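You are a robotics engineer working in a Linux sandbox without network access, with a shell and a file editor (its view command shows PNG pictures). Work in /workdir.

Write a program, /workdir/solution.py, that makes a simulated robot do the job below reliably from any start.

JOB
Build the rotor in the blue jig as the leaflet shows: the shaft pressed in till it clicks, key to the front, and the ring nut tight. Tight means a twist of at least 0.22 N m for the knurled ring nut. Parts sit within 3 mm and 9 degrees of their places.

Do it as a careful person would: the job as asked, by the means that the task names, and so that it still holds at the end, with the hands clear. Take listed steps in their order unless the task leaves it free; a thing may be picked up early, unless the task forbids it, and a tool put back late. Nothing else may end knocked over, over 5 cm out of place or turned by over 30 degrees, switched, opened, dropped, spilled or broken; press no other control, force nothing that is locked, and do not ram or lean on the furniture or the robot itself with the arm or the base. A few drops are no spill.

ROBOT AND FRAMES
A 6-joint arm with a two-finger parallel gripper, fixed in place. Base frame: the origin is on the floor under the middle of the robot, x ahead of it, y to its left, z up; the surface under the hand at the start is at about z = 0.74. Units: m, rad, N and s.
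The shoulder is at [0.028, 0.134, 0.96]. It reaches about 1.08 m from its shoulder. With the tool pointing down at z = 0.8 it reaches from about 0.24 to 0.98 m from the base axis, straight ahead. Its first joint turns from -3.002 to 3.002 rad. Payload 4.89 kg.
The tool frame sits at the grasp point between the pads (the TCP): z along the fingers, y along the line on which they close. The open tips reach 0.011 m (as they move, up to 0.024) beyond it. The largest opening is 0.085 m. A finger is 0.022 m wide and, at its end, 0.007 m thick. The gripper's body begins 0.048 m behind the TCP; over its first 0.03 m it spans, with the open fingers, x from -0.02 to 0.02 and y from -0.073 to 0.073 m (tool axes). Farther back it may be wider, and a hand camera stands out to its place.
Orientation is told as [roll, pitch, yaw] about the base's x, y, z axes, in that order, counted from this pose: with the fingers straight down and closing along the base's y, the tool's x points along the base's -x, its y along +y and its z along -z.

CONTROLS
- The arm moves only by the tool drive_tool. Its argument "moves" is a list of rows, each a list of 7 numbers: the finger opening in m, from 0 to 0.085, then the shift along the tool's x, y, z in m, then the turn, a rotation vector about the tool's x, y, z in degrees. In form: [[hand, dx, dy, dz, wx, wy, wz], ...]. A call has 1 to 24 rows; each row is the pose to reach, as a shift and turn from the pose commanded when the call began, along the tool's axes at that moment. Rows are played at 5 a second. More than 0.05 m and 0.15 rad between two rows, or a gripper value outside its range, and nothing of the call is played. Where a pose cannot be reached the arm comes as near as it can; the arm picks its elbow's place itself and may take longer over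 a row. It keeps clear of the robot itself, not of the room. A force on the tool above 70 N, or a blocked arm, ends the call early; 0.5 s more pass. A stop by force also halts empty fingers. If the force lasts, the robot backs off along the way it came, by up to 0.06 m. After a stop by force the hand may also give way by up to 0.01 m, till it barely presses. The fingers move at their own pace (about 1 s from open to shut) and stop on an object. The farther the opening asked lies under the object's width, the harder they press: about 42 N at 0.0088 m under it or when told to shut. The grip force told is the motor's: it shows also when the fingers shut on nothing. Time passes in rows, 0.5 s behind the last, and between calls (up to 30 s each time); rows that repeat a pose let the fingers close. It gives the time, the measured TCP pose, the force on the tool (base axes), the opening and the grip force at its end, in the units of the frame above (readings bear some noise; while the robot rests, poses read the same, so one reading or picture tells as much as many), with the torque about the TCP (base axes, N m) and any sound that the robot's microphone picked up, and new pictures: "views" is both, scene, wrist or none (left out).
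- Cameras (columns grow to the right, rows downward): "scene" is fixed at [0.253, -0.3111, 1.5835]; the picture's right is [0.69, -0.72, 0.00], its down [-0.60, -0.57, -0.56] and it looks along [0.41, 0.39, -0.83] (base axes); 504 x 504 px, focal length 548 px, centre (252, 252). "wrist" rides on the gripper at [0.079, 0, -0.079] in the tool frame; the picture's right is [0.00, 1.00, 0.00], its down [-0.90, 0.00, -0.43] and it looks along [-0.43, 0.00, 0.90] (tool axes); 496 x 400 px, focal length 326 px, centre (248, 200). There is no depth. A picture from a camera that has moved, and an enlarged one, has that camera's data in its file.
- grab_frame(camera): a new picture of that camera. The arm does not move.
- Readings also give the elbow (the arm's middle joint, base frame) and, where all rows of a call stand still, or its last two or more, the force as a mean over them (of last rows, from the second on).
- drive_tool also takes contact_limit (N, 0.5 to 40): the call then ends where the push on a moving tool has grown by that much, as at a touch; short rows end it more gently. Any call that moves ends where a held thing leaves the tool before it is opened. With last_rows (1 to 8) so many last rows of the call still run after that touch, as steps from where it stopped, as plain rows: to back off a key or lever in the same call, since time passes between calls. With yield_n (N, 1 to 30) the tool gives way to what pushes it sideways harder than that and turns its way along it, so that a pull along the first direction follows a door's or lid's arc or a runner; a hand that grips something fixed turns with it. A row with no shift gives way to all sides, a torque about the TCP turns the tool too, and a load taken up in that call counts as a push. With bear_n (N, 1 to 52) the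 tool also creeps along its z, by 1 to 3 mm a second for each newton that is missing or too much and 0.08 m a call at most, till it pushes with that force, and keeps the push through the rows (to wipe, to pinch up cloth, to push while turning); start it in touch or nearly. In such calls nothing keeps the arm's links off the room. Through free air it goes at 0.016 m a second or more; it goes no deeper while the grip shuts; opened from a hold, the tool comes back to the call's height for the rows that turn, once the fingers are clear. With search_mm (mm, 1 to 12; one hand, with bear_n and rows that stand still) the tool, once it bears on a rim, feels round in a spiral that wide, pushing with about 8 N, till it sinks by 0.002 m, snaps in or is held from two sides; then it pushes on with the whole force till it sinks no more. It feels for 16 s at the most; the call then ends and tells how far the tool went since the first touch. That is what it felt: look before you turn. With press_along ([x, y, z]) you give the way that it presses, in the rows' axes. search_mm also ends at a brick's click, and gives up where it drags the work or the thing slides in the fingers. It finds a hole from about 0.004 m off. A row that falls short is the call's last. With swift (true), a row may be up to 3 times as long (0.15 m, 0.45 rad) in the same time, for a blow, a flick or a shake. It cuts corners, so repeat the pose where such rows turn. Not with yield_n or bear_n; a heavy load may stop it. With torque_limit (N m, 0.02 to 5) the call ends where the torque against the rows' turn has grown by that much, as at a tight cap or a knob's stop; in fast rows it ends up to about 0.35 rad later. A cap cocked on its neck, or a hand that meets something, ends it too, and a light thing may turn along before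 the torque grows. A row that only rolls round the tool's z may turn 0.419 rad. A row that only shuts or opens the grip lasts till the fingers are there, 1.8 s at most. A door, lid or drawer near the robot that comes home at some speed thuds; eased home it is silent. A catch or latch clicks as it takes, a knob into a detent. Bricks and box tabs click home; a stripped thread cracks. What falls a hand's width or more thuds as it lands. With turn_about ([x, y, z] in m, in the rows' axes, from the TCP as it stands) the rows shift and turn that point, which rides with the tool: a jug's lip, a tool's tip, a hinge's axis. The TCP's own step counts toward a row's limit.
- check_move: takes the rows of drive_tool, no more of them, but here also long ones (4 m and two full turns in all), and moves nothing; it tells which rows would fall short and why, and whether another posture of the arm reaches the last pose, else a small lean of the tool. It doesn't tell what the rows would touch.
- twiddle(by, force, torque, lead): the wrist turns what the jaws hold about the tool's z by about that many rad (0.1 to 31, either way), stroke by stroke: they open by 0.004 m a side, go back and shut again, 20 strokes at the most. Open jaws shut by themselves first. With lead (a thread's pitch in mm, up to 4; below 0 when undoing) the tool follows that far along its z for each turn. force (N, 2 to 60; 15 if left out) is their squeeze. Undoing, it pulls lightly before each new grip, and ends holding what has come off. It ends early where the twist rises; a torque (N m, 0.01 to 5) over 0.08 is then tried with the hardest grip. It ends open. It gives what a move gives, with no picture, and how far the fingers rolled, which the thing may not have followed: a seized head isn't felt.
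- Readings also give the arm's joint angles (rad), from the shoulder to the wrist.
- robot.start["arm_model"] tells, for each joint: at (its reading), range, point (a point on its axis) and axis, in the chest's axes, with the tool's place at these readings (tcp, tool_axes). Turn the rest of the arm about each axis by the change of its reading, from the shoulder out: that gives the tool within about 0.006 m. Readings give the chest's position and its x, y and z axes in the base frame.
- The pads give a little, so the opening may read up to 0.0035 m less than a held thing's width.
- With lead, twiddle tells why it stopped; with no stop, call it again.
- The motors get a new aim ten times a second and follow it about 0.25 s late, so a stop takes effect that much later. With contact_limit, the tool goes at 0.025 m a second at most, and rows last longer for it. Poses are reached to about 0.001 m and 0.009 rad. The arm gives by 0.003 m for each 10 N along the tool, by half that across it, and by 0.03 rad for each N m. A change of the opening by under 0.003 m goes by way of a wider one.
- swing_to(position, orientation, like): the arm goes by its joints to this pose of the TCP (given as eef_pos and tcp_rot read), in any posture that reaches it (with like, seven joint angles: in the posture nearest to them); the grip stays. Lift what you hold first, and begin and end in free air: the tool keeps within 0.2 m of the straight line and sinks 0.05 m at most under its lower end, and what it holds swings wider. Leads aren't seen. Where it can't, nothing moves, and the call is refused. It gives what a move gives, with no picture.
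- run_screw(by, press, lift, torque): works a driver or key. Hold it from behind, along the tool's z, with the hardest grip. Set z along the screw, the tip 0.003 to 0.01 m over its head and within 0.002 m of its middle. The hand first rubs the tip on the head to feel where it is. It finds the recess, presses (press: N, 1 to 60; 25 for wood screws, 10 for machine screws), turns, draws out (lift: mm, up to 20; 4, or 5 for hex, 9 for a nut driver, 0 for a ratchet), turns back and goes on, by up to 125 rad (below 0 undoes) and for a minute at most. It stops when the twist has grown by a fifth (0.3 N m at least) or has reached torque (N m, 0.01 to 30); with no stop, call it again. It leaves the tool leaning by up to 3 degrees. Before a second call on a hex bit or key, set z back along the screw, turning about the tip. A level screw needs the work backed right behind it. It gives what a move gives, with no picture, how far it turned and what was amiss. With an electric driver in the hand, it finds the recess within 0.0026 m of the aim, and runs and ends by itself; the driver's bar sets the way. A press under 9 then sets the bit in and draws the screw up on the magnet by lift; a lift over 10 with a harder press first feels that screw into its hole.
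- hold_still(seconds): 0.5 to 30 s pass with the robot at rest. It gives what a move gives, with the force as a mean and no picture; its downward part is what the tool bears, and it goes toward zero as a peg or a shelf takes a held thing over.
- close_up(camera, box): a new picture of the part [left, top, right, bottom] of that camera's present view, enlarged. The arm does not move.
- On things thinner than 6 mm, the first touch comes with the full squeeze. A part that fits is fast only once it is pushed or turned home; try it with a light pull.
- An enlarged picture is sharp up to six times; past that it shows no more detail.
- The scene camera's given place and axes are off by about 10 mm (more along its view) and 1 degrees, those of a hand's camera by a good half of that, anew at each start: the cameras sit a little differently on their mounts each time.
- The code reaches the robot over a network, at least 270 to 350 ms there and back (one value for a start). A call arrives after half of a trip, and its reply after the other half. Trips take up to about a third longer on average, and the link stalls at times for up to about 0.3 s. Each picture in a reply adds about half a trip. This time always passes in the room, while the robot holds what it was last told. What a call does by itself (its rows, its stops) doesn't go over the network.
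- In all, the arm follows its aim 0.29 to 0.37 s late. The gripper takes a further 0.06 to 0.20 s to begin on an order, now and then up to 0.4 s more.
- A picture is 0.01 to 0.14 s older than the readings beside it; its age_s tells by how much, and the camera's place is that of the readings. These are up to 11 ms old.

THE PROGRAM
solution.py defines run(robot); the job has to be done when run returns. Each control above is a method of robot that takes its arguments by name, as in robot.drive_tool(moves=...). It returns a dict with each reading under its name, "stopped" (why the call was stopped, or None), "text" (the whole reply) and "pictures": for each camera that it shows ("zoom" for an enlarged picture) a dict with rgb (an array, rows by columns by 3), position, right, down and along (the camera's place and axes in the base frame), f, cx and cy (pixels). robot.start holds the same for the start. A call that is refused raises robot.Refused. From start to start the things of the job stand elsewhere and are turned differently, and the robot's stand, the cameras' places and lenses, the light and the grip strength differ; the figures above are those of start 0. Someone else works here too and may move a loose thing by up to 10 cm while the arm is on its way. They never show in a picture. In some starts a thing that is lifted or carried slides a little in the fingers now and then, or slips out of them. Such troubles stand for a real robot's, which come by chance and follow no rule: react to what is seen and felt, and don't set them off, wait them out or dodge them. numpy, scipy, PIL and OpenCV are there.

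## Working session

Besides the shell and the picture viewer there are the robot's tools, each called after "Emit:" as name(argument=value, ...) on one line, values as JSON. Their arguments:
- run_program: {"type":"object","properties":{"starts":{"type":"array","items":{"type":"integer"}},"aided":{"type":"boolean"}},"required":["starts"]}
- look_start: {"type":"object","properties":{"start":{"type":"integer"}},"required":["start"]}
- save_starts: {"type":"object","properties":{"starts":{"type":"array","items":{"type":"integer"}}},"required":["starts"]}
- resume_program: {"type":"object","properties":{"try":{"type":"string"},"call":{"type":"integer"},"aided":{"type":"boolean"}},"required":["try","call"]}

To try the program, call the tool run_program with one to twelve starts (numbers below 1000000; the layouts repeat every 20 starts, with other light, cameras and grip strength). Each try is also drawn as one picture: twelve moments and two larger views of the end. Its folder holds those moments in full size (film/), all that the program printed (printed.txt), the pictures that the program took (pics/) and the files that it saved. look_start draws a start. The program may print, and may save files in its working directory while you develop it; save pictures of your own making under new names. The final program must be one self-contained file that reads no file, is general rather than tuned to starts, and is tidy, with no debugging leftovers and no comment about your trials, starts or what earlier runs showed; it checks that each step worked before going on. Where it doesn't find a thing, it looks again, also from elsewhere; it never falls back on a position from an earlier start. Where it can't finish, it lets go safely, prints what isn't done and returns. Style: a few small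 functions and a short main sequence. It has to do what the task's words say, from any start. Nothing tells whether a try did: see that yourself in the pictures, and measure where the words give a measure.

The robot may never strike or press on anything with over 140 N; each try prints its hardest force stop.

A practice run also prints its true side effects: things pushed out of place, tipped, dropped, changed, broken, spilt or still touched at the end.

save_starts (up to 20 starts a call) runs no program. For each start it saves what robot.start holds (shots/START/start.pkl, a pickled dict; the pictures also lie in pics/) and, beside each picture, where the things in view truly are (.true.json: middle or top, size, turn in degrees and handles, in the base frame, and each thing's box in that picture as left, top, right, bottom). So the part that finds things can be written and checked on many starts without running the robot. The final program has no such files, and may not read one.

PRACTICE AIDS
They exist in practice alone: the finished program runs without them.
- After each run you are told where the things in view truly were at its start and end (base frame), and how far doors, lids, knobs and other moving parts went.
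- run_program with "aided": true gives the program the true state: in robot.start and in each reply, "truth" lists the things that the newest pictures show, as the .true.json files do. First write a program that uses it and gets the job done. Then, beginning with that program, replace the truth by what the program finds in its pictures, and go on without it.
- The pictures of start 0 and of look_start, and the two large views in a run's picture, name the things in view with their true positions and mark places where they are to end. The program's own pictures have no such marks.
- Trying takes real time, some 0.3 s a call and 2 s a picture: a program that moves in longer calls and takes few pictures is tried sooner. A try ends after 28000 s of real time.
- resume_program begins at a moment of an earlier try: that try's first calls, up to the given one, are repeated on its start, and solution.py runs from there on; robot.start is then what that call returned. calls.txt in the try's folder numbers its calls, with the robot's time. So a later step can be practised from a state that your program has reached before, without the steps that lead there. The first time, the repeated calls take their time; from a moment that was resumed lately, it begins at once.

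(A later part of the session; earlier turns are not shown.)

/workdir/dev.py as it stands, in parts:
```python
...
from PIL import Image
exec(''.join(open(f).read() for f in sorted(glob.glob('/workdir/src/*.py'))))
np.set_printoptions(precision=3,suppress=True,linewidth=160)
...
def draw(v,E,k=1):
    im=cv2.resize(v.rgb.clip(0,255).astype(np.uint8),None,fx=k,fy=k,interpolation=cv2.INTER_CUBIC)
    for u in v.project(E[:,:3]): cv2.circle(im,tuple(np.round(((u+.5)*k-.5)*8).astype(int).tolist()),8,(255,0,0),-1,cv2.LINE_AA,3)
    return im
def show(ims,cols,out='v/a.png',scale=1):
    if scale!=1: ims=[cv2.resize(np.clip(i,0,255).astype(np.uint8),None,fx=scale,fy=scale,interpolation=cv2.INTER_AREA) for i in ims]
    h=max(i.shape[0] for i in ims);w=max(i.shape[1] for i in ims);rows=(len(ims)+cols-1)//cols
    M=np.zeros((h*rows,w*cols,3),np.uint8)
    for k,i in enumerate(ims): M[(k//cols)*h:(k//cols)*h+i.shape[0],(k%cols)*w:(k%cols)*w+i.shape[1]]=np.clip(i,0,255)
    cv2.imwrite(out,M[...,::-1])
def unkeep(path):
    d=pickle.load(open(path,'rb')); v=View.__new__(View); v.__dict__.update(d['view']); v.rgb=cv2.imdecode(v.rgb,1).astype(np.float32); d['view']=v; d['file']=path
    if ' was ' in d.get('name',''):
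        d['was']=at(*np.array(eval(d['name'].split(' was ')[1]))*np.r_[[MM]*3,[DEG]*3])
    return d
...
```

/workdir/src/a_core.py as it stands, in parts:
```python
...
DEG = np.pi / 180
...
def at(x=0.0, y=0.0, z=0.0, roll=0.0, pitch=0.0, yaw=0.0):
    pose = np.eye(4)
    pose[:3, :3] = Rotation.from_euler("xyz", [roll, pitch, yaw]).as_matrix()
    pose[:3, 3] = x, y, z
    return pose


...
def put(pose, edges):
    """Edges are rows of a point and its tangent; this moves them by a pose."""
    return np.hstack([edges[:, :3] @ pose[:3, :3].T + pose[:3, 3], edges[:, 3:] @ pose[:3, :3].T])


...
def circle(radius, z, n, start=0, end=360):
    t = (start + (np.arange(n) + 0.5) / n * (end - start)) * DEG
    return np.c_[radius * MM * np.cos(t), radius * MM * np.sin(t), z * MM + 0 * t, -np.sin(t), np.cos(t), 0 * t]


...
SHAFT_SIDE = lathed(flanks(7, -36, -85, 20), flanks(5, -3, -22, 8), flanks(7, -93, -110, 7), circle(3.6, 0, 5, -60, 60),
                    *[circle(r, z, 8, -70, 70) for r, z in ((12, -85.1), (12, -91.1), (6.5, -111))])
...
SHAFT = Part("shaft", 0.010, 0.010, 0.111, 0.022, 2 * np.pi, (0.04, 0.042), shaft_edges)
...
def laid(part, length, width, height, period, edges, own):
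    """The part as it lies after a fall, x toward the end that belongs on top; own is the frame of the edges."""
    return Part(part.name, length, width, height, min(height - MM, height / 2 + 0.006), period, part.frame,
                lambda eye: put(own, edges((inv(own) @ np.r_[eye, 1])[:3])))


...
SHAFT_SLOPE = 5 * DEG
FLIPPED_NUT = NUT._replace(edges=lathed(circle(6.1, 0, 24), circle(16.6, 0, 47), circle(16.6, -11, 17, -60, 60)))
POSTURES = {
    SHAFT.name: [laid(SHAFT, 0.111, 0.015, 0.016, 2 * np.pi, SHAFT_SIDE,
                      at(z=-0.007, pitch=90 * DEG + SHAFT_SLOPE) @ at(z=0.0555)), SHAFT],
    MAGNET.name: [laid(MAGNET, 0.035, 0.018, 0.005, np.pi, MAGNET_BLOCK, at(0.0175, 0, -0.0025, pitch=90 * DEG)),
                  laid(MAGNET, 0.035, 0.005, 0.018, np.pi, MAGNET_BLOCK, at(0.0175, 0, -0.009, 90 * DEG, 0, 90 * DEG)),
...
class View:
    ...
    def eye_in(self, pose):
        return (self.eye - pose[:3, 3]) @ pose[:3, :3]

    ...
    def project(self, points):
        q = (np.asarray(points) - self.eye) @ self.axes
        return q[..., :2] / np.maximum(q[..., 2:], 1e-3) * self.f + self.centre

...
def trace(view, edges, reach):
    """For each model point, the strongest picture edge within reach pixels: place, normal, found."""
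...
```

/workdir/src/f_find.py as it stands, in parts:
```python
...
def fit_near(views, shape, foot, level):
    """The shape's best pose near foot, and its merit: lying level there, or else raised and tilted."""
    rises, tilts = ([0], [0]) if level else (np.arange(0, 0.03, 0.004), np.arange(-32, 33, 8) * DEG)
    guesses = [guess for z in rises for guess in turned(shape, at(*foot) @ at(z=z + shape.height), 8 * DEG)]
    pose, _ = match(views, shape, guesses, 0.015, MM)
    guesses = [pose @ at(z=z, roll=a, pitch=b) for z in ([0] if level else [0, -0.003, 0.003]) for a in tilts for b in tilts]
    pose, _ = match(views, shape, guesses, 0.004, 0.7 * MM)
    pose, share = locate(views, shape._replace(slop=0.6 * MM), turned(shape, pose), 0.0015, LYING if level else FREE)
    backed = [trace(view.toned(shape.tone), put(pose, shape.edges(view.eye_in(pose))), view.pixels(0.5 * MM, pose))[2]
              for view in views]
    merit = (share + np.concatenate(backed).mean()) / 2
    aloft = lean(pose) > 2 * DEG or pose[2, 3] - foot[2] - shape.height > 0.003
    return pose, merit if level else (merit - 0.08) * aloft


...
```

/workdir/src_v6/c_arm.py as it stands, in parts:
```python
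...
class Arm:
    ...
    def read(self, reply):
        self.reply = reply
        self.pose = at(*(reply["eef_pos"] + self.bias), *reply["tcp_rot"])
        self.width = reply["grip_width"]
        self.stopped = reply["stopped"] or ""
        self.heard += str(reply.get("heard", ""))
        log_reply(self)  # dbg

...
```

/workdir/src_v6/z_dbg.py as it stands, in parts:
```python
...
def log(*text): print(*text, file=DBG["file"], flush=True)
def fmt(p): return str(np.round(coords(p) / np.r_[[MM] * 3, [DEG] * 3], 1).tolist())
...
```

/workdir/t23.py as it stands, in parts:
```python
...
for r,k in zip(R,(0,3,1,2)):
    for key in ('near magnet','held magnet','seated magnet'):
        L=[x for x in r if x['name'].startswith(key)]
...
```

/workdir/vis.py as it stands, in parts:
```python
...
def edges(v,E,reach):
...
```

```bash
cd /workdir && cat > t75.py <<'E'
from dev import *
ims=[]
def add(f):
    d=unkeep(f); im=draw(d['view'],d['edges']); cv2.putText(im,f[9:-4]+' %.2f'%d.get('share',0),(5,20),0,.7,(255,255,0),2); ims.append(im)
for f in ['fit019','side019','fit020','fit058']: add(f'runs/025_start7/{f}.pkl')
for s in (0,2,4,5,8,9):
    L=[l for l in open(f'runs/025_start{s}/log.txt') if 'near magnet' in l]
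    n=int(L[-1][3:6]); print(s,L[-1][:200].strip())
    add(f'runs/025_start{s}/fit{n-1:03d}.pkl'); add(f'runs/025_start{s}/fit{n:03d}.pkl')
show(ims,4,scale=0.8)
E
python3 t75.py
```

```text
0 fit057 near magnet: [739.9, -159.9, 779.0, -0.0, -0.0, 88.0] share 0.40 TRUE [745.0, -155.0, 764.0] top 780 yaw -91.0 tilt 63
2 fit055 near magnet: [640.1, -349.3, 779.0, 0.0, 0.0, 90.0] share 0.19 TRUE [641.0, -336.0, 758.0] top 761 yaw 46.0 tilt 90
4 fit054 near magnet: [741.9, -342.9, 779.0, 0.0, 0.0, 84.7] share 0.44 TRUE [735.0, -342.0, 764.0] top 778 yaw -90.0 tilt 72
5 fit053 near magnet: [692.9, -391.3, 779.0, 0.0, 0.0, 87.9] share 0.50 TRUE [694.0, -386.0, 758.0] top 761 yaw 65.0 tilt 90
8 fit053 near magnet: [638.4, -188.9, 779.0, -0.0, 0.0, 86.4] share 0.31 TRUE [635.0, -192.0, 763.0] top 780 yaw -90.0 tilt 61
9 fit053 near magnet: [699.2, -216.1, 779.0, -0.0, 0.0, 90.1] share 0.19 TRUE [698.0, -222.0, 758.0] top 761 yaw 59.0 tilt 90
```

View /workdir/v/a.png

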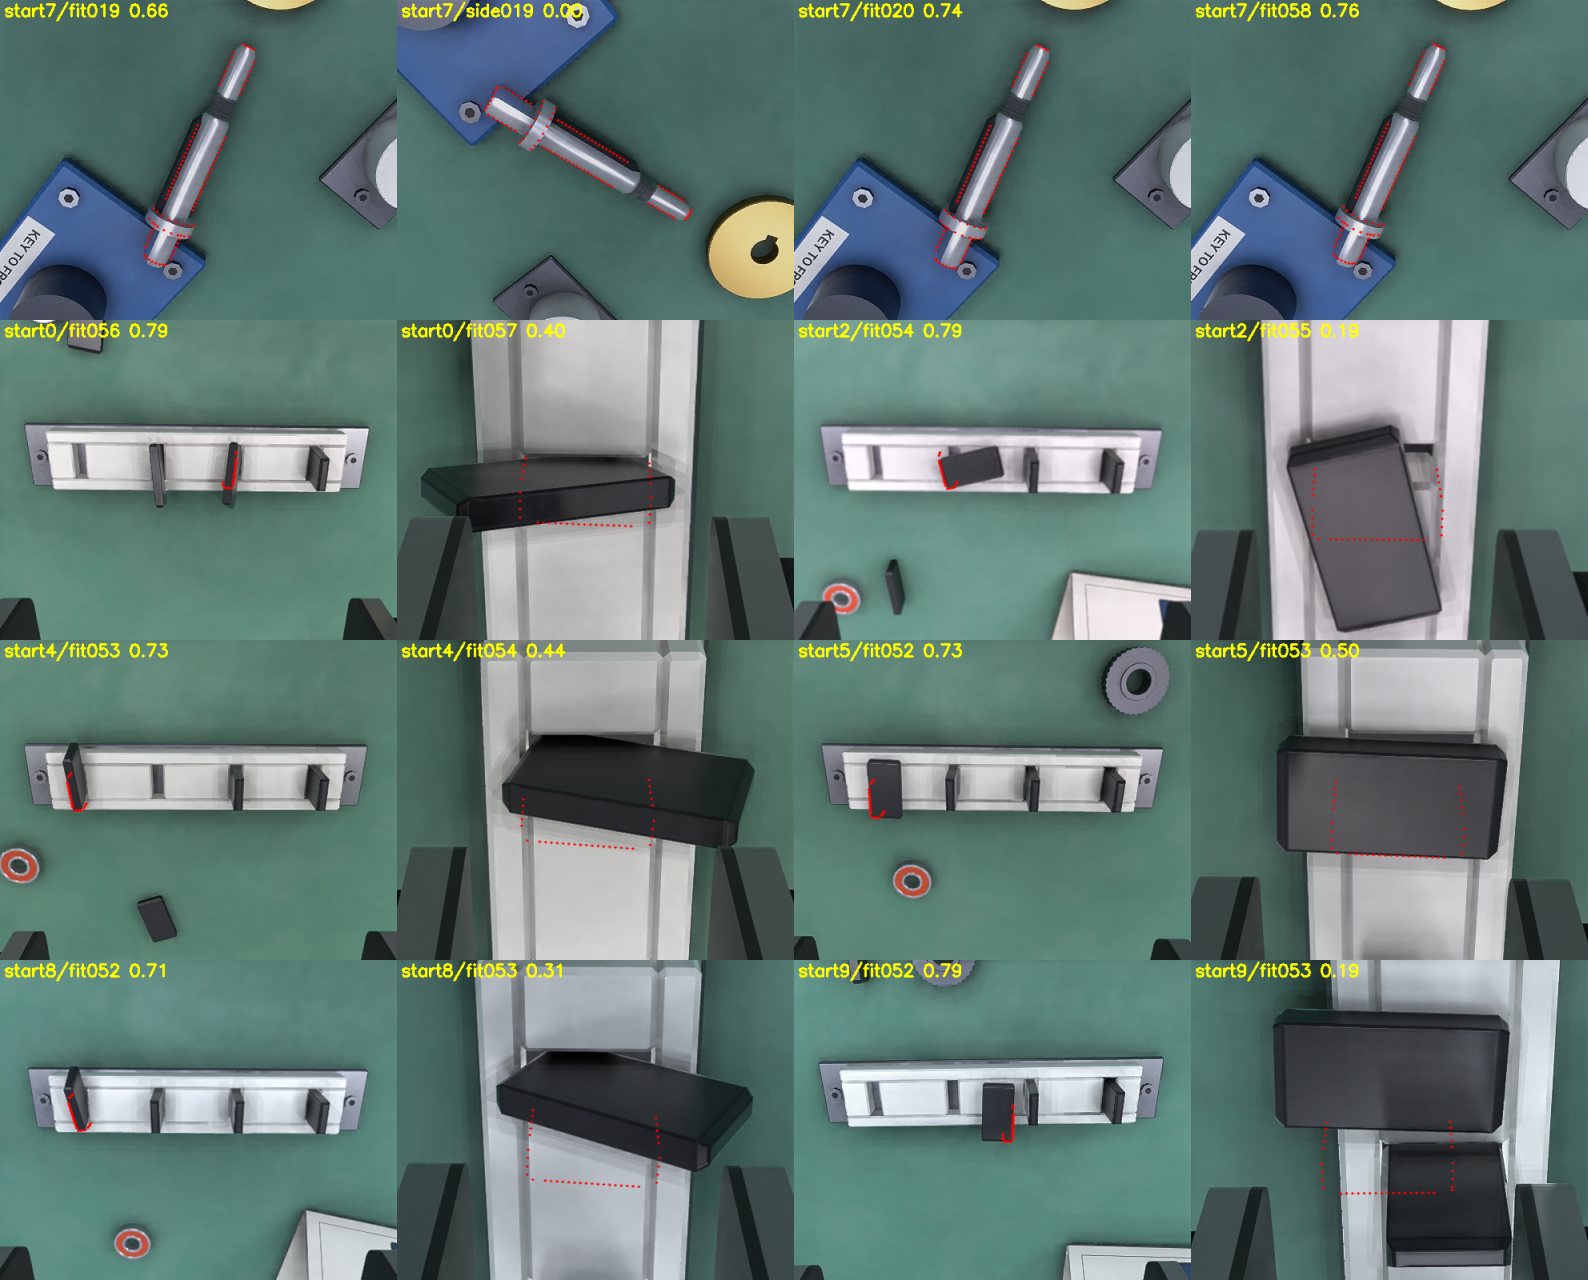

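```bash
cd /workdir && grep -H "inspect shaft" runs/0{1[5-9],2?}_start*/log.txt | sed -E 's/runs\/(.*)\/log.txt:(fit[0-9]+) inspect shaft level=(.).* posture ([0-9]) of (\[.*\]): (\[.*\]) share ([0-9.]+)(.*)/\7 \1 \2 \3 p\4 \6\8/' | sort -r | awk '$1>0.56' | cut -c1-170; ls runs/0{1[5-9],2?}_start*/side*.pkl | wc -l
```

```text
0.99 021_start31 fit121 T p0 [507.5, -309.3, 756.0, -0.0, -0.0, -89.2]
0.98 021_start31 fit027 T p0 [506.2, -310.3, 756.0, -0.0, -0.0, -89.1]
0.94 021_start31 fit122 T p1 [510.3, -308.5, 851.0, 0.0, -0.0, -44.3]
0.94 021_start31 fit028 T p1 [509.7, -310.1, 851.0, 0.0, -0.0, -44.9]
0.93 021_start31 fit140 T p1 [511.4, -308.0, 851.0, 0.0, -0.0, -48.8]
0.93 021_start31 fit066 T p1 [507.1, -308.9, 851.0, 0.0, -0.0, -49.0]
0.92 025_start10 fit013 T p1 [580.1, 388.9, 851.0, -0.0, 0.0, -139.1] TRUE [579.0, 389.0, 796.0] top 851 yaw -51.0 tilt 0
0.92 021_start31 fit170 T p1 [510.6, -306.3, 851.0, 0.0, -0.0, -46.3]
0.92 021_start31 fit102 T p1 [502.3, -306.7, 851.0, 0.0, -0.0, -46.3]
0.92 021_start31 fit083 T p1 [504.8, -307.8, 851.0, 0.0, -0.0, -47.2]
0.91 021_start31 fit155 T p1 [511.7, -307.3, 851.0, 0.0, -0.0, -2.3]
0.91 021_start31 fit120 F p0 [565.0, -334.2, 756.6, -27.3, -1.3, -24.0]
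0.91 021_start31 fit047 T p1 [507.6, -309.3, 851.0, 0.0, -0.0, -47.1]
0.90 021_start31 fit026 F p0 [653.7, 121.4, 756.3, -25.8, -1.2, -167.9]
0.89 021_start31 fit119 T p0 [563.5, -336.9, 756.0, 0.0, -0.0, -26.2]
0.86 025_start10 fit012 F p1 [810.8, 259.7, 858.4, -0.0, 0.1, -139.5] TRUE [810.0, 260.0, 803.0] top 858 yaw -50.0 tilt 0
0.85 021_start31 fit025 T p0 [653.2, 124.5, 756.0, 0.0, -0.0, -170.2]
0.76 025_start7 fit058 F p0 [684.7, 97.1, 756.0, 0.0, 0.0, 106.3] TRUE [684.0, 96.0, 752.0] top 773 yaw 47.0 tilt 97
0.76 025_start7 fit057 T p0 [684.7, 97.1, 756.0, 0.0, 0.0, 106.3] TRUE [684.0, 96.0, 752.0] top 773 yaw 47.0 tilt 97
0.74 025_start7 fit039 F p0 [686.7, 97.5, 758.1, 22.9, 2.3, 103.8] TRUE [684.0, 96.0, 752.0] top 773 yaw 47.0 tilt 97
0.74 025_start7 fit020 F p0 [686.4, 97.1, 758.2, 21.5, 2.3, 103.9] TRUE [684.0, 96.0, 752.0] top 773 yaw 47.0 tilt 97
0.74 025_start10 fit011 T p1 [810.9, 259.7, 851.0, 0.0, 0.0, -141.1] TRUE [810.0, 260.0, 803.0] top 858 yaw -50.0 tilt 0
0.70 025_start7 fit038 T p0 [684.9, 97.0, 756.0, 0.0, 0.0, 106.5] TRUE [684.0, 96.0, 752.0] top 773 yaw 47.0 tilt 97
0.66 025_start7 fit019 T p0 [684.8, 96.7, 756.0, 0.0, 0.0, 106.4] TRUE [684.0, 96.0, 752.0] top 773 yaw 47.0 tilt 97
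0.65 025_start7 fit026 F p0 [729.5, -254.7, 739.3, -5.4, -18.3, 93.8] TRUE [684.0, 96.0, 752.0] top 773 yaw 47.0 tilt 97
692
```

```bash
cd /workdir && awk '/^things 2/{f=1} f{print} /fit016/{exit}' runs/025_start10/log.txt | grep -v "^   t=\|jig view" | cut -c1-330; cat > t76.py <<'E'
from dev import *
ims=[]
def add(f):
    d=unkeep(f); im=draw(d['view'],d['edges']); cv2.putText(im,f[9:-4]+' %.2f'%d.get('share',0),(5,20),0,.7,(255,255,0),2); ims.append(im)
for f in sorted(glob.glob('runs/025_start10/survey0[23]_*.pkl')): ims.append(unkeep(f)['view'].rgb)
show(ims,3)
E
python3 t76.py
```

```text
things 2 [('jig', [743, 96]), ('ring nut', [593, -133]), ('end ring', [655, -8]), ('lamination pack', [694, 248]), ('lamination pack', [700, 477]), ('lamination pack', [600, 216]), ('tray', [803, -120]), ('lamination pack', [833, 266]), ('ball bearing', [870, -311]), ('other', [852, 325])]
mount [-7.8  -9.2   2.13  1.04  8.62  3.87] jig [730.8, 89.9, 777.9, -0.0, 0.0, -180.0] rms 0.41
camera [-76.9, -0.1, 79.3, 154.5, -0.0, 90.1] bias [ 0.4  -0.12 -0.  ] res 0.16
things 3 [('jig', [732, 92]), ('ring nut', [585, -137]), ('lamination pack', [684, 245]), ('end ring', [645, -11]), ('lamination pack', [690, 473]), ('lamination pack', [591, 213]), ('tray', [792, -125]), ('lamination pack', [821, 263]), ('ball bearing', [859, -315]), ('other', [843, 320])]
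things 4 [('jig', [732, 91]), ('lamination pack', [685, 245]), ('end ring', [645, -11]), ('ring nut', [585, -136]), ('lamination pack', [691, 473]), ('lamination pack', [590, 214]), ('tray', [793, -124]), ('lamination pack', [820, 263]), ('ball bearing', [859, -315]), ('other', [840, 330])]
likely [[697.0, 89.0], [812.0, 258.0], [774.0, -156.0], [607.0, 223.0], [676.0, 461.0], [814.0, -126.0], [814.0, -76.0], [776.0, -189.0]]
fit009 inspect shaft level=True posture 1 of [0.38, 0.43]: [710.5, 87.5, 851.0, 0.0, 0.0, -156.1] share 0.43 TRUE [810.0, 260.0, 803.0] top 858 yaw -50.0 tilt 0
fit010 inspect shaft level=False posture 1 of [0.38, 0.43, 0.34, 0.4]: [710.5, 87.5, 851.0, 0.0, 0.0, -156.1] share 0.43 TRUE [810.0, 260.0, 803.0] top 858 yaw -50.0 tilt 0
fit011 inspect shaft level=True posture 1 of [0.45, 0.74]: [810.9, 259.7, 851.0, 0.0, 0.0, -141.1] share 0.74 TRUE [810.0, 260.0, 803.0] top 858 yaw -50.0 tilt 0
fit012 inspect shaft level=False posture 1 of [0.45, 0.74, 0.4, 0.86]: [810.8, 259.7, 858.4, -0.0, 0.1, -139.5] share 0.86 TRUE [810.0, 260.0, 803.0] top 858 yaw -50.0 tilt 0
relocate 0.015 0.01 [810.8, 259.7, 860.6, 0.1, -0.1, 0.5] [580.8, 389.9, 853.2, 0.0, 0.0, 0.0]
fit013 inspect shaft level=True posture 1 of [0.23, 0.92]: [580.1, 388.9, 851.0, -0.0, 0.0, -139.1] share 0.92 TRUE [579.0, 389.0, 796.0] top 851 yaw -51.0 tilt 0
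fit014 find shaft: [580.2, 388.9, 851.0, -0.0, -0.0, -141.0] share 0.90 TRUE [579.0, 389.0, 796.0] top 851 yaw -51.0 tilt 0
grip [580.2, 388.9, 853.2, 0.0, 0.0, 39.0] clearance 0.015
fit015 near shaft: [580.3, 389.0, 851.0, -0.0, -0.0, -140.3] share 0.96 TRUE [579.0, 389.0, 796.0] top 851 yaw -51.0 tilt 0
fit016 held shaft [0.1, -0.0, -3.3, 0.3, 0.1, 179.8] was [0.2, 0.0, -3.6, 0.1, 0.2, 179.7]: [730.1, 89.3, 892.7, -0.2, -0.1, -179.9] share 0.93 TRUE [729.0, 90.0, 837.0] top 893 yaw -90.0 tilt 0
```

```bash
cd /workdir && python3 - <<'E'
def sub(p,*pairs):
    p='/workdir/src/'+p; s=open(p).read()
    for old,new in pairs:
        assert s.count(old)==1,old
        s=s.replace(old,new)
    open(p,'w').write(s)
sub('a_core.py',('''POSTURES = {
    SHAFT.name: [laid(SHAFT, 0.111, 0.015, 0.016, 2 * np.pi, SHAFT_SIDE,
                      at(z=-0.007, pitch=90 * DEG + SHAFT_SLOPE) @ at(z=0.0555)), SHAFT],
''','''LYING_SHAFT = laid(SHAFT, 0.111, 0.015, 0.016, 2 * np.pi, SHAFT_SIDE,
                   at(z=-0.007, pitch=90 * DEG + SHAFT_SLOPE) @ at(z=0.0555))
POSTURES = {
    SHAFT.name: [LYING_SHAFT, SHAFT],
'''))
sub('f_find.py',('''    guesses = [pose @ at(z=z, roll=a, pitch=b) for z in ([0] if level else [0, -0.003, 0.003]) for a in tilts for b in tilts]
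''','''    lifts, rolls = [0] if level else [0, -0.003, 0.003], [0] if shape is LYING_SHAFT else tilts
    guesses = [pose @ at(z=z, roll=roll, pitch=pitch) for z, roll, pitch in product(lifts, rolls, tilts)]
'''))
E
cat > t77.py <<'E'
from dev import *
ims=[]
for run,n in [('025_start7',19),('025_start7',38),('025_start7',57),('021_start31',25),('021_start31',119),('025_start7',25),('025_start7',65),('025_start7',67)]:
    a=unkeep(f'runs/{run}/fit{n:03d}.pkl'); b=unkeep(f'runs/{run}/side{n:03d}.pkl'); views=[a['view'],b['view']]
    out=[]
    for level in True,False:
        pose,m=fit_near(views,LYING_SHAFT,b['foot'],level); out.append((round(m,2),fmt(pose)))
        if not level and n in (19,25,119) and not (run=='025_start7' and n==25):
            for v in views:
                E=put(pose,LYING_SHAFT.edges(v.eye_in(pose))); pl,no,fo=trace(v,E,4)
                r=((v.project(E[:,:3])-pl)*no).sum(1); ok=fo&(abs(r)<0.6e-3*v.f/norm(v.eye-pose[:3,3]))
                im=cv2.resize(v.rgb.astype(np.uint8),None,fx=1.6,fy=1.6,interpolation=cv2.INTER_CUBIC)
                for u,o in zip(v.project(E[:,:3]),ok): cv2.circle(im,tuple(np.round((u+.5)*1.6-.5).astype(int).tolist()),2,(0,255,0) if o else (255,0,0),-1)
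                ims.append(im[:,130:-130])
    print(run,n,out)
show(ims,3)
E
python3 t77.py
```

```text
025_start7 19 [(np.float64(0.66), '[684.8, 96.7, 756.0, 0.0, 0.0, 106.4]'), (np.float64(0.74), '[683.8, 96.5, 758.7, -1.0, 1.9, 105.8]')]
025_start7 38 [(np.float64(0.7), '[684.9, 97.0, 756.0, 0.0, 0.0, 106.5]'), (np.float64(0.74), '[683.7, 96.7, 758.7, -2.8, 1.9, 106.0]')]
025_start7 57 [(np.float64(0.76), '[684.7, 97.1, 756.0, 0.0, 0.0, 106.3]'), (np.float64(0.74), '[684.0, 96.7, 758.9, 0.4, 2.1, 105.6]')]
021_start31 25 [(np.float64(0.85), '[653.2, 124.5, 756.0, 0.0, -0.0, -170.2]'), (np.float64(0.9), '[653.2, 124.1, 757.0, -2.0, -1.7, -169.9]')]
021_start31 119 [(np.float64(0.89), '[563.5, -336.9, 756.0, 0.0, -0.0, -26.2]'), (np.float64(0.9), '[563.5, -337.2, 757.4, 1.5, -1.9, -26.4]')]
025_start7 25 [(np.float64(0.44), '[724.5, -254.5, 756.0, 0.0, -0.0, 87.2]'), (np.float64(0.56), '[726.6, -256.7, 743.1, -24.8, -28.9, 99.2]')]
025_start7 65 [(np.float64(0.52), '[727.4, -187.1, 756.0, 0.0, 0.0, -90.5]'), (np.float64(0.45), '[727.7, -186.9, 753.4, 2.4, 5.1, -89.5]')]
025_start7 67 [(np.float64(0.46), '[725.0, -253.9, 756.0, 0.0, -0.0, -86.9]'), (np.float64(0.51), '[728.2, -256.7, 748.6, -6.9, -27.2, 96.9]')]
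```

```bash
cd /workdir && cat build.sh && wc -l src/*.py && cat src/a_core.py src/b_survey.py
```

```text
#!/bin/bash
cd /workdir
if [ "$1" = final ]; then cat src/[a-y]_*.py | grep -v '# dbg$' > solution.py; else cat src/*.py > solution.py; fi
python3 -m py_compile solution.py
  354 src/a_core.py
   85 src/b_survey.py
  127 src/c_arm.py
  104 src/d_cell.py
   95 src/e_hold.py
  162 src/f_find.py
  263 src/g_job.py
   43 src/z_dbg.py
 1233 total
"""Build the rotor in the blue jig: shaft, end ring, two packs, four magnets, end ring, nut, bearing.

Every part is found with the hand camera by fitting its edges, measured again in the fingers,
lowered under a force limit, and checked in a picture before the next one is fetched.
Poses are 4 x 4 matrices in the base frame. A part's own frame sits in the middle of its top face,
x toward its key; the hand's frame sits at the TCP, z up along the fingers, x away from the camera.
"""
import re
from collections import namedtuple
from contextlib import suppress
from copy import copy
from itertools import product

import cv2
import numpy as np
from numpy.linalg import inv, norm
from scipy.ndimage import gaussian_filter1d, label
from scipy.spatial import cKDTree
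from scipy.spatial.transform import Rotation

MM = 0.001
DEG = np.pi / 180
ROUND = 1e-9
TABLE = 0.74
OPEN, PLAY = 0.085, 0.012
TIGHT, FIRM = 0.23, 0.35
THREAD_PITCH = 1.75
ATTEMPTS = 10
TOOL_AXES = np.diag([-1.0, 1.0, -1.0])


class Unfinished(Exception):
    """A step that could not be done."""


class Slipped(Exception):
    """The held part has left the fingers, which are open again."""


# ---------------------------------------------------------------- geometry

def at(x=0.0, y=0.0, z=0.0, roll=0.0, pitch=0.0, yaw=0.0):
    pose = np.eye(4)
    pose[:3, :3] = Rotation.from_euler("xyz", [roll, pitch, yaw]).as_matrix()
    pose[:3, 3] = x, y, z
    return pose


def coords(pose):
    return np.r_[pose[:3, 3], Rotation.from_matrix(pose[:3, :3]).as_euler("xyz")]


def wrap(angle, period=2 * np.pi):
    return (angle + period / 2) % period - period / 2


def lean(pose):
    return np.arccos(np.clip(pose[2, 2], -1, 1))


def put(pose, edges):
    """Edges are rows of a point and its tangent; this moves them by a pose."""
    return np.hstack([edges[:, :3] @ pose[:3, :3].T + pose[:3, 3], edges[:, 3:] @ pose[:3, :3].T])


def line(a, b, n):
    a, b = np.array(a) * MM, np.array(b) * MM
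    points = a + (b - a) * np.linspace(0.1, 0.9, n)[:, None]
    return np.hstack([points, np.tile((b - a) / norm(b - a), (n, 1))])


def chain(corners, n):
    return np.vstack([line(a, b, n) for a, b in zip(corners, corners[1:])])


def rectangle(x0, x1, half, z, n):
    return chain([(x0, -half, z), (x1, -half, z), (x1, half, z), (x0, half, z), (x0, -half, z)], n)


def circle(radius, z, n, start=0, end=360):
    t = (start + (np.arange(n) + 0.5) / n * (end - start)) * DEG
    return np.c_[radius * MM * np.cos(t), radius * MM * np.sin(t), z * MM + 0 * t, -np.sin(t), np.cos(t), 0 * t]


def fixed(*edges):
    """A model is a function from the eye, a point in its own frame, to the edges that show from there."""
    return lambda eye: np.vstack(edges)


def hull(corners):
    """The model of a convex body: its outline."""
    def outline(eye):
        sight = eye / MM - corners.mean(0)
        seen = Rotation.align_vectors([[0, 0, 1]], [sight])[0].apply(corners - eye / MM)
        seen = np.float32(seen[:, :2] / seen[:, 2:] * norm(sight))
        ring = cv2.convexHull(seen, returnPoints=False).ravel()
        return np.vstack([line(corners[a], corners[b], int(norm(seen[a] - seen[b])))
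                          for a, b in zip(ring, np.roll(ring, 1))])
    return outline


def lathed(*edges):
    """The model of a round body: edges whose x is turned toward the eye."""
    return lambda eye: put(at(yaw=np.arctan2(eye[1], eye[0])), np.vstack(edges))


# ---------------------------------------------------------------- the parts (edge models in mm)

KEYED_DISC = np.vstack([circle(28.25, 0, 40), circle(7.15, 0, 22, 30, 330),
                        chain([(6.5, -2.95, 0), (9.72, -2.95, 0), (9.72, 2.95, 0), (6.5, 2.95, 0)], 5)])
SLOT_EDGES = rectangle(-2.84, 2.84, 9.32, 0, 4)
SLOTS = [at(yaw=a * DEG) @ at(0.02096) for a in (-135, 135, -45, 45)]
JIG_EDGES = np.vstack(
    [put(at(z=-0.0276), rectangle(26, 42, 30, 0, 10)), circle(22, 0, 36), circle(7.2, 0, 16, 52, 308),
     line((4.7, -5.4, 0), (4.7, 5.4, 0), 6)]
    + [put(at(x, y), circle(2.2, -25, 8)) for x in (-0.032, 0.032) for y in (-0.052, 0.052)])
JIG_HEIGHT, STAND_HEIGHT, TRAY_FLOOR = 0.038, 0.0265, 0.004
COLLAR, SHAFT_RISE = 0.006, 0.0911
MAGNET_BLOCK = hull(np.array([(i * (2.5 - inset), j * (9 - inset), z) for i in (-1, 1) for j in (-1, 1)
                              for inset, z in ((1, 0), (0, -2), (0, -33), (1, -35))]))


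def flanks(radius, top, bottom, n):
    return np.vstack([line((0, y, top), (0, y, bottom), n) for y in (-radius, radius)])


SHAFT_ROUNDS = np.vstack([flanks(7, -40, -72, 8), flanks(5, -5, -22, 3), circle(3.6, 0, 16),
                          circle(12, -85.1, 22, -110, 110), circle(12, -91.1, 16, -80, 80)])
SHAFT_SIDE = lathed(flanks(7, -36, -85, 20), flanks(5, -3, -22, 8), flanks(7, -93, -110, 7), circle(3.6, 0, 5, -60, 60),
                    *[circle(r, z, 8, -70, 70) for r, z in ((12, -85.1), (12, -91.1), (6.5, -111))])


def shaft_edges(eye):
    """The model of the upright shaft; its key shows from the front only."""
    side = np.arctan2(eye[1], eye[0])
    key = [line((9.25, -2.65, -85.1), (9.25, 2.65, -85.1), 5)]
    for s in (-1, 1):
        x = 6.5 if s * side > 17 * DEG else 9.25
        key.append(line((x, s * 2.65, -87), (x, s * 2.65, -40), 16))
    return np.vstack([put(at(yaw=side), SHAFT_ROUNDS)] + key * bool(abs(side) < 90 * DEG))


def plain(rgb):
    return rgb


def brightened(rgb):
    return 16 * np.sqrt(rgb)


def dimmed(rgb):
    return np.minimum(rgb, np.median(rgb, axis=(0, 1)))


def redness(rgb):
    return np.maximum(rgb[..., [0] * 3] - rgb[..., [1] * 3] + 100, 0)


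# grip: how far the finger tips go below its top; period: the turn after which it fits again;
# frame: depth of the middle and radius of a close picture; slop: how far its real edges stray from the model
Part = namedtuple("Part", "name length width height grip period frame edges tone slop", defaults=(plain, 0.2 * MM))
JIG = Part("jig", 0.09, 0.13, JIG_HEIGHT, 0, 2 * np.pi, (0.015, 0.07), fixed(JIG_EDGES), slop=0)
SHAFT = Part("shaft", 0.010, 0.010, 0.111, 0.022, 2 * np.pi, (0.04, 0.042), shaft_edges)
RING = Part("end ring", 0.058, 0.058, 0.008, 0.0068, 2 * np.pi, (0, 0.034), fixed(KEYED_DISC))
PACK = Part("lamination pack", 0.058, 0.058, 0.018, 0.013, 2 * np.pi, (0, 0.034),
            fixed(KEYED_DISC, *[put(slot, SLOT_EDGES) for slot in SLOTS]))
MAGNET = Part("magnet", 0.005, 0.018, 0.035, 0.014, np.pi, (0.015, 0.021), MAGNET_BLOCK, brightened, 0.25 * MM)
NUT = Part("ring nut", 0.034, 0.034, 0.013, 0.0115, ROUND, (0.005, 0.023),
           lathed(circle(6.6, 0, 24), circle(9.1, 0, 12, -80, 80), circle(16.6, -2, 47), circle(16.6, -13, 17, -60, 60)),
           brightened, 0.4 * MM)
BEARING = Part("ball bearing", 0.026, 0.026, 0.008, 0.0068, ROUND, (0, 0.018),
               fixed(circle(11.1, 0, 40), circle(7.2, 0, 30)), redness)


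def laid(part, length, width, height, period, edges, own):
    """The part as it lies after a fall, x toward the end that belongs on top; own is the frame of the edges."""
    return Part(part.name, length, width, height, min(height - MM, height / 2 + 0.006), period, part.frame,
                lambda eye: put(own, edges((inv(own) @ np.r_[eye, 1])[:3])))


def on_rim(part, thickness):
    faces = np.vstack([circle(part.width / 2 / MM - 0.4, z / MM, 20) for z in (0, -thickness)])[:, :3] / MM
    return laid(part, thickness, part.width, part.width, np.pi, hull(faces),
                at(thickness / 2, 0, -part.width / 2, pitch=90 * DEG))


SHAFT_SLOPE = 5 * DEG
FLIPPED_NUT = NUT._replace(edges=lathed(circle(6.1, 0, 24), circle(16.6, 0, 47), circle(16.6, -11, 17, -60, 60)))
LYING_SHAFT = laid(SHAFT, 0.111, 0.015, 0.016, 2 * np.pi, SHAFT_SIDE,
                   at(z=-0.007, pitch=90 * DEG + SHAFT_SLOPE) @ at(z=0.0555))
POSTURES = {
    SHAFT.name: [LYING_SHAFT, SHAFT],
    MAGNET.name: [laid(MAGNET, 0.035, 0.018, 0.005, np.pi, MAGNET_BLOCK, at(0.0175, 0, -0.0025, pitch=90 * DEG)),
                  laid(MAGNET, 0.035, 0.005, 0.018, np.pi, MAGNET_BLOCK, at(0.0175, 0, -0.009, 90 * DEG, 0, 90 * DEG)),
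                  MAGNET],
    NUT.name: [NUT, FLIPPED_NUT, on_rim(NUT, 0.011)],
    **{part.name: [part, on_rim(part, part.height)] for part in (RING, PACK, BEARING)}}


def only(part, shows):
    """The part with just the edges for which shows(points, eye) holds."""
    return part._replace(edges=lambda eye: (edges := part.edges(eye))[shows(edges[:, :3], eye)])


def beside_shaft(points, eye):
    toward = eye[:2] / norm(eye[:2])
    return (points[:, :2] @ toward > 0) | (abs(points[:, :2] @ (toward[::-1] * (1, -1))) > 0.007)


MAGNET_IN_TRAY = only(MAGNET, lambda points, eye: points[:, 2] > -0.013)
MAGNET_IN_HAND = only(MAGNET, lambda points, eye: (points[:, 2] < -0.023)
                      | (points[:, 2] > -0.003) & (abs(points[:, 1]) < 0.0075))
SLOT_RIM = MAGNET._replace(edges=fixed(rectangle(-2.84, 2.84, 9.32, 0, 8)), tone=plain, frame=(0, 0.015))


# ---------------------------------------------------------------- pictures and edge fitting

class View:
    """A picture with its camera; mount corrects the camera's given place and axes."""

    def __init__(self, picture, mount=np.zeros(6)):
        self.rgb = np.asarray(picture["rgb"], np.float32)
        self.f = picture["f"]
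        self.centre = np.array([picture["cx"], picture["cy"]]) - 0.5
        u, _, vt = np.linalg.svd(np.array([picture["right"], picture["down"], picture["along"]]).T)
        self.given = at(*picture["position"])
        self.given[:3, :3] = u @ vt
        self.mounted(mount)

    def mounted(self, mount):
        pose = self.given @ at(*mount)
        self.eye, self.axes = pose[:3, 3], pose[:3, :3]
        return self

    def toned(self, tone):
        view = copy(self)
        view.rgb = tone(self.rgb)
        return view

    def eye_in(self, pose):
        return (self.eye - pose[:3, 3]) @ pose[:3, :3]

    def pixels(self, length, pose):
        """How many pixels, one at least, that length spans at the pose."""
        return max(1, round(length * self.f / norm(self.eye - pose[:3, 3])))

    def project(self, points):
        q = (np.asarray(points) - self.eye) @ self.axes
        return q[..., :2] / np.maximum(q[..., 2:], 1e-3) * self.f + self.centre

    def on_level(self, points, z):
        """Where the rays through these points meet the height z."""
        ray = points - self.eye
        return (self.eye + ray * (z - self.eye[2]) / ray[..., 2:])[..., :2]

    def sample(self, pixels, border=cv2.BORDER_REPLICATE):
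        pixels = pixels.astype(np.float32)
        return cv2.remap(self.rgb, pixels[..., 0], pixels[..., 1], cv2.INTER_LINEAR, borderMode=border)

    def plan(self, middle, cells, cell, border=cv2.BORDER_REPLICATE):
        """The picture as seen from straight above: columns along x, rows along y."""
        x, y = np.meshgrid(*[np.arange(-cells, cells + 1) * cell] * 2)
        return self.sample(self.project(np.dstack([x, y, 0 * x]) + middle), border)


def edge_scores(view, part, guesses, n, cell):
    """For each guess, how well the part's edges lie on the picture's when it is shifted by up to n cells."""
    middle = guesses[0][:3, 3]
    outlines = []
    for guess in guesses:
        edges = put(guess, part.edges(view.eye_in(guess)))
        points = view.on_level(edges[:, :3], middle[2])
        along = view.on_level(edges[:, :3] + 1e-4 * edges[:, 3:], middle[2]) - points
        bins = np.round(np.arctan2(along[:, 1], along[:, 0]) / (np.pi / 8)).astype(int) % 8
        outlines.append((np.round((points - middle[:2]) / cell).astype(int), bins))
    cells = n + max(abs(points).max() for points, _ in outlines) + 1
    plan = cv2.GaussianBlur(np.log(view.toned(part.tone).plan(middle, cells, cell) + 20), (0, 0), 1.0)
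    gx, gy = cv2.Sobel(plan, -1, 1, 0) / 8, cv2.Sobel(plan, -1, 0, 1) / 8
    across = np.array([norm(np.cos(a) * gy - np.sin(a) * gx, axis=2) for a in np.arange(8) * np.pi / 8])
    strength = across ** 3 / (across.max(0) ** 2 + 1e-9) / (across.max(0) + 0.04)
    for points, bins in outlines:
        yield sum(strength[k, j - n:j + n + 1, i - n:i + n + 1] for (i, j), k in zip(points + cells, bins)) / len(bins)


def match(views, part, guesses, span, cell=0.4 * MM):
    """The guess, shifted level by up to span, that agrees best with the pictures; and its score."""
    n = int(span / cell)
    scores = map(sum, zip(*[edge_scores(view, part, guesses, n, cell) for view in views]))
    score, guess = max(zip(scores, guesses), key=lambda pair: pair[0].max())
    j, i = np.unravel_index(score.argmax(), score.shape)
    return at((i - n) * cell, (j - n) * cell) @ guess, score[j, i]


def trace(view, edges, reach):
    """For each model point, the strongest picture edge within reach pixels: place, normal, found."""
    pixels = view.project(edges[:, :3])
    along = view.project(edges[:, :3] + 1e-4 * edges[:, 3:]) - pixels
    along /= norm(along, axis=1)[:, None] + 1e-12
    normal = along[:, ::-1] * [1, -1]
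    steps = np.arange(-reach - 2, reach + 2.1, 0.5)
    ray = pixels[:, None] + steps[:, None] * normal[:, None]
    profile = np.mean([view.sample(ray + k * along[:, None]) for k in (-1.5, 0, 1.5)], axis=0)
    slope = 2 * norm(gaussian_filter1d(profile, 1.5, axis=1, order=1), axis=2)
    peaks = np.where(slope[:, 4:-4] >= np.maximum(slope[:, 3:-5], slope[:, 5:-3]), slope[:, 4:-4], 0)
    peak = peaks.argmax(1) + 4
    a, b, c = (slope[np.arange(len(edges)), peak + k] for k in (-1, 0, 1))
    inside = ((ray > 0) & (ray < np.array(view.rgb.shape[1::-1]) - 1)).all((1, 2))
    offset = steps[peak] + 0.25 * (a - c) / np.minimum(a - 2 * b + c, -1e-6)
    return pixels + normal * offset[:, None], normal, inside & (peaks.max(1) > 2.5)


def misfit(scene, x, traces):
    return np.concatenate([((view.project(edges[:, :3]) - place) * normal).sum(1)[found]
                           for (view, edges), (place, normal, found) in zip(scene(x), traces)])


def solve(scene, x, spread, traces, tolerance):
    """One robust Gauss-Newton step for the parameters x of scene(x), a list of (view, edges)."""
    r = misfit(scene, x, traces)
    jacobian = np.array([(misfit(scene, x + 1e-3 * d, traces) - r) * 1e3 for d in np.diag(spread)]).T
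    step = np.zeros(len(x))
    for k in range(8):
        weight = 1 / (1 + ((r + jacobian @ step) / (tolerance / (1.5 + k) + 0.2)) ** 2)
        step = -np.linalg.solve(jacobian.T * weight @ jacobian + np.eye(len(x)),
                                jacobian.T @ (weight * r) + x / spread)
    return x + step * spread


FIXED = 1e-6
LYING = np.array([5 * MM, 5 * MM, FIXED, FIXED, FIXED, 5 * DEG])
LEVEL = np.array([5 * MM, 5 * MM, 5 * MM, FIXED, FIXED, 5 * DEG])
FREE = np.array([5 * MM, 5 * MM, 5 * MM, 5 * DEG, 5 * DEG, 5 * DEG])
SAGGING = np.array([FIXED, 5 * MM, 5 * MM, FIXED, 5 * DEG, FIXED])


def locate(views, part, guesses, span, spread):
    """The pose of a part in the pictures, and the share of its edges that they bear out.

    spread says how far it may shift and turn from the best guess, in level axes with y to the picture's right.
    """
    rough, _ = match(views, part, guesses, span)
    models = [(view.toned(part.tone), part.edges(view.eye_in(rough))) for view in views]
    axes = at(*rough[:3, 3], yaw=np.arctan2(-views[0].axes[0, 0], views[0].axes[1, 0]))
    slop = max(1, part.slop * views[0].f / norm(views[0].eye - rough[:3, 3]))

    def scene(x):
        return [(view, put(axes @ at(*x) @ inv(axes) @ rough, edges)) for view, edges in models]

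    x = np.zeros(6)
    for reach in np.round(np.array([6, 4, 3, 2]) * slop):
        traces = [trace(view, edges, reach) for view, edges in scene(x)]
        x = solve(scene, x, spread, traces, reach)
    share = np.sum(abs(misfit(scene, x, traces)) < slop) / sum(len(edges) for _, edges in models)
    return axes @ at(*x) @ inv(axes) @ rough, share


# ---------------------------------------------------------------- what lies on the table

Thing = namedtuple("Thing", "kind place points")
HEIGHTS = {"jig": 0.012, "tray": 0.04, "stand": 0.026, RING.name: 0.008, PACK.name: 0.018,
           NUT.name: 0.013, BEARING.name: 0.008, "other": 0.025}


def classify(short, long, fill, tint, light):
    """A blob's kind from its size, and its pixels' tint and brightness against the table's."""
    warm, blue = tint.T
    if np.mean((blue > 0.35) & (warm < 0.25)) > 0.3 and 0.06 < short < 0.13 and 0.1 < long < 0.18:
        return "jig"
    if 0.14 < long < 0.26 and short < 0.08:
        return "tray"
    if np.mean(blue < -0.08) > 0.4 and 0.045 < short and long < 0.085:
        return RING.name
    if np.mean(warm > 0.8) > 0.12 and 0.016 < short and long < 0.045:
        return BEARING.name
    if 0.025 < short and long < 0.05:
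        return NUT.name
    if 0.05 < short and long < 0.08 and fill < 0.84 and long < 1.3 * short:
        return PACK.name
    if 0.035 < short < 0.09 and long < 0.13:
        return "stand"
    return "other"


def things_in(view, cell=1.5 * MM):
    """The blobs that stand out from the green table, each with points (x, y, top) to keep clear of."""
    middle = np.r_[view.on_level(view.eye + view.axes[:, 2], TABLE + 0.008), TABLE + 0.008]
    cells = int(0.55 / cell)
    plan = view.plan(middle, cells, cell, cv2.BORDER_CONSTANT)
    seen = cv2.erode(np.uint8(plan.sum(2) > 0), np.ones((5, 5))) > 0
    red, green, blue = np.log(plan + 8).transpose(2, 0, 1)
    tint = np.dstack([red - green, blue - green])
    table = seen & (tint[..., 0] < -0.12) & (tint[..., 1] < 0.08)
    if table.sum() < 1000:
        return []
    tint -= np.median(tint[table], axis=0)
    light = green - np.median(green[table])
    solid = np.uint8(~seen | (tint[..., 0] > 0.2) | (tint[..., 1] > 0.3) | (light < -1.1))
    solid = cv2.morphologyEx(solid, cv2.MORPH_OPEN, np.ones((2, 2)))
    count, labels, boxes, _ = cv2.connectedComponentsWithStats(solid)
    things = []
    for k in np.flatnonzero(boxes[1:, 4] * cell ** 2 > 50e-6) + 1:
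        blob = labels == k
        outline = max(cv2.findContours(np.uint8(blob), cv2.RETR_EXTERNAL, cv2.CHAIN_APPROX_NONE)[0], key=len)
        place, size, _ = cv2.minAreaRect(outline)
        if (blob & ~seen).any():
            kind, bright = "wall", np.uint8(blob & seen & (light > 0.1))
            blob = cv2.morphologyEx(bright, cv2.MORPH_OPEN, np.ones((5, 5))) > 0
            heights = 0.02 + 3 * cell * cv2.distanceTransform(np.uint8(labels == k), cv2.DIST_L2, 3)
        else:
            fill = cv2.contourArea(outline) / max(size[0] * size[1], 1)
            kind = classify(*np.sort(size) * cell + cell, fill, tint[blob], light[blob])
            heights = np.full(blob.shape, HEIGHTS[kind])
            log_blob(kind, (np.array(place) - cells) * cell + middle[:2], np.sort(size) * cell + cell, fill, tint[blob], light[blob])  # dbg
        j, i = np.nonzero(blob[::3, ::3])
        points = np.c_[(np.c_[i, j] * 3 - cells) * cell + middle[:2], TABLE + heights[3 * j, 3 * i]]
        things.append(Thing(kind, (np.array(place) - cells) * cell + middle[:2], points))
    return things


def merge(views):
    """The things of several views; of each, the sighting from most nearly above."""
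    sightings = [(norm(thing.place - view.eye[:2]), thing) for view in views for thing in things_in(view)]
    things, walls = [], [np.zeros((0, 3))]
    for _, thing in sorted(sightings, key=lambda s: s[0]):
        if thing.kind == "wall":
            walls.append(thing.points)
        elif all(norm(t.place - thing.place) > 0.025 for t in things):
            things.append(thing)
    walls = np.vstack(walls)
    return things, walls[gaps(walls, points_of(things)) > 0.01]


def points_of(things):
    return np.vstack([np.zeros((0, 3))] + [thing.points for thing in things])


def gaps(points, others):
    """The level distance from each point to the nearest of the others."""
    return cKDTree(others[:, :2]).query(np.asarray(points)[..., :2])[0]
```

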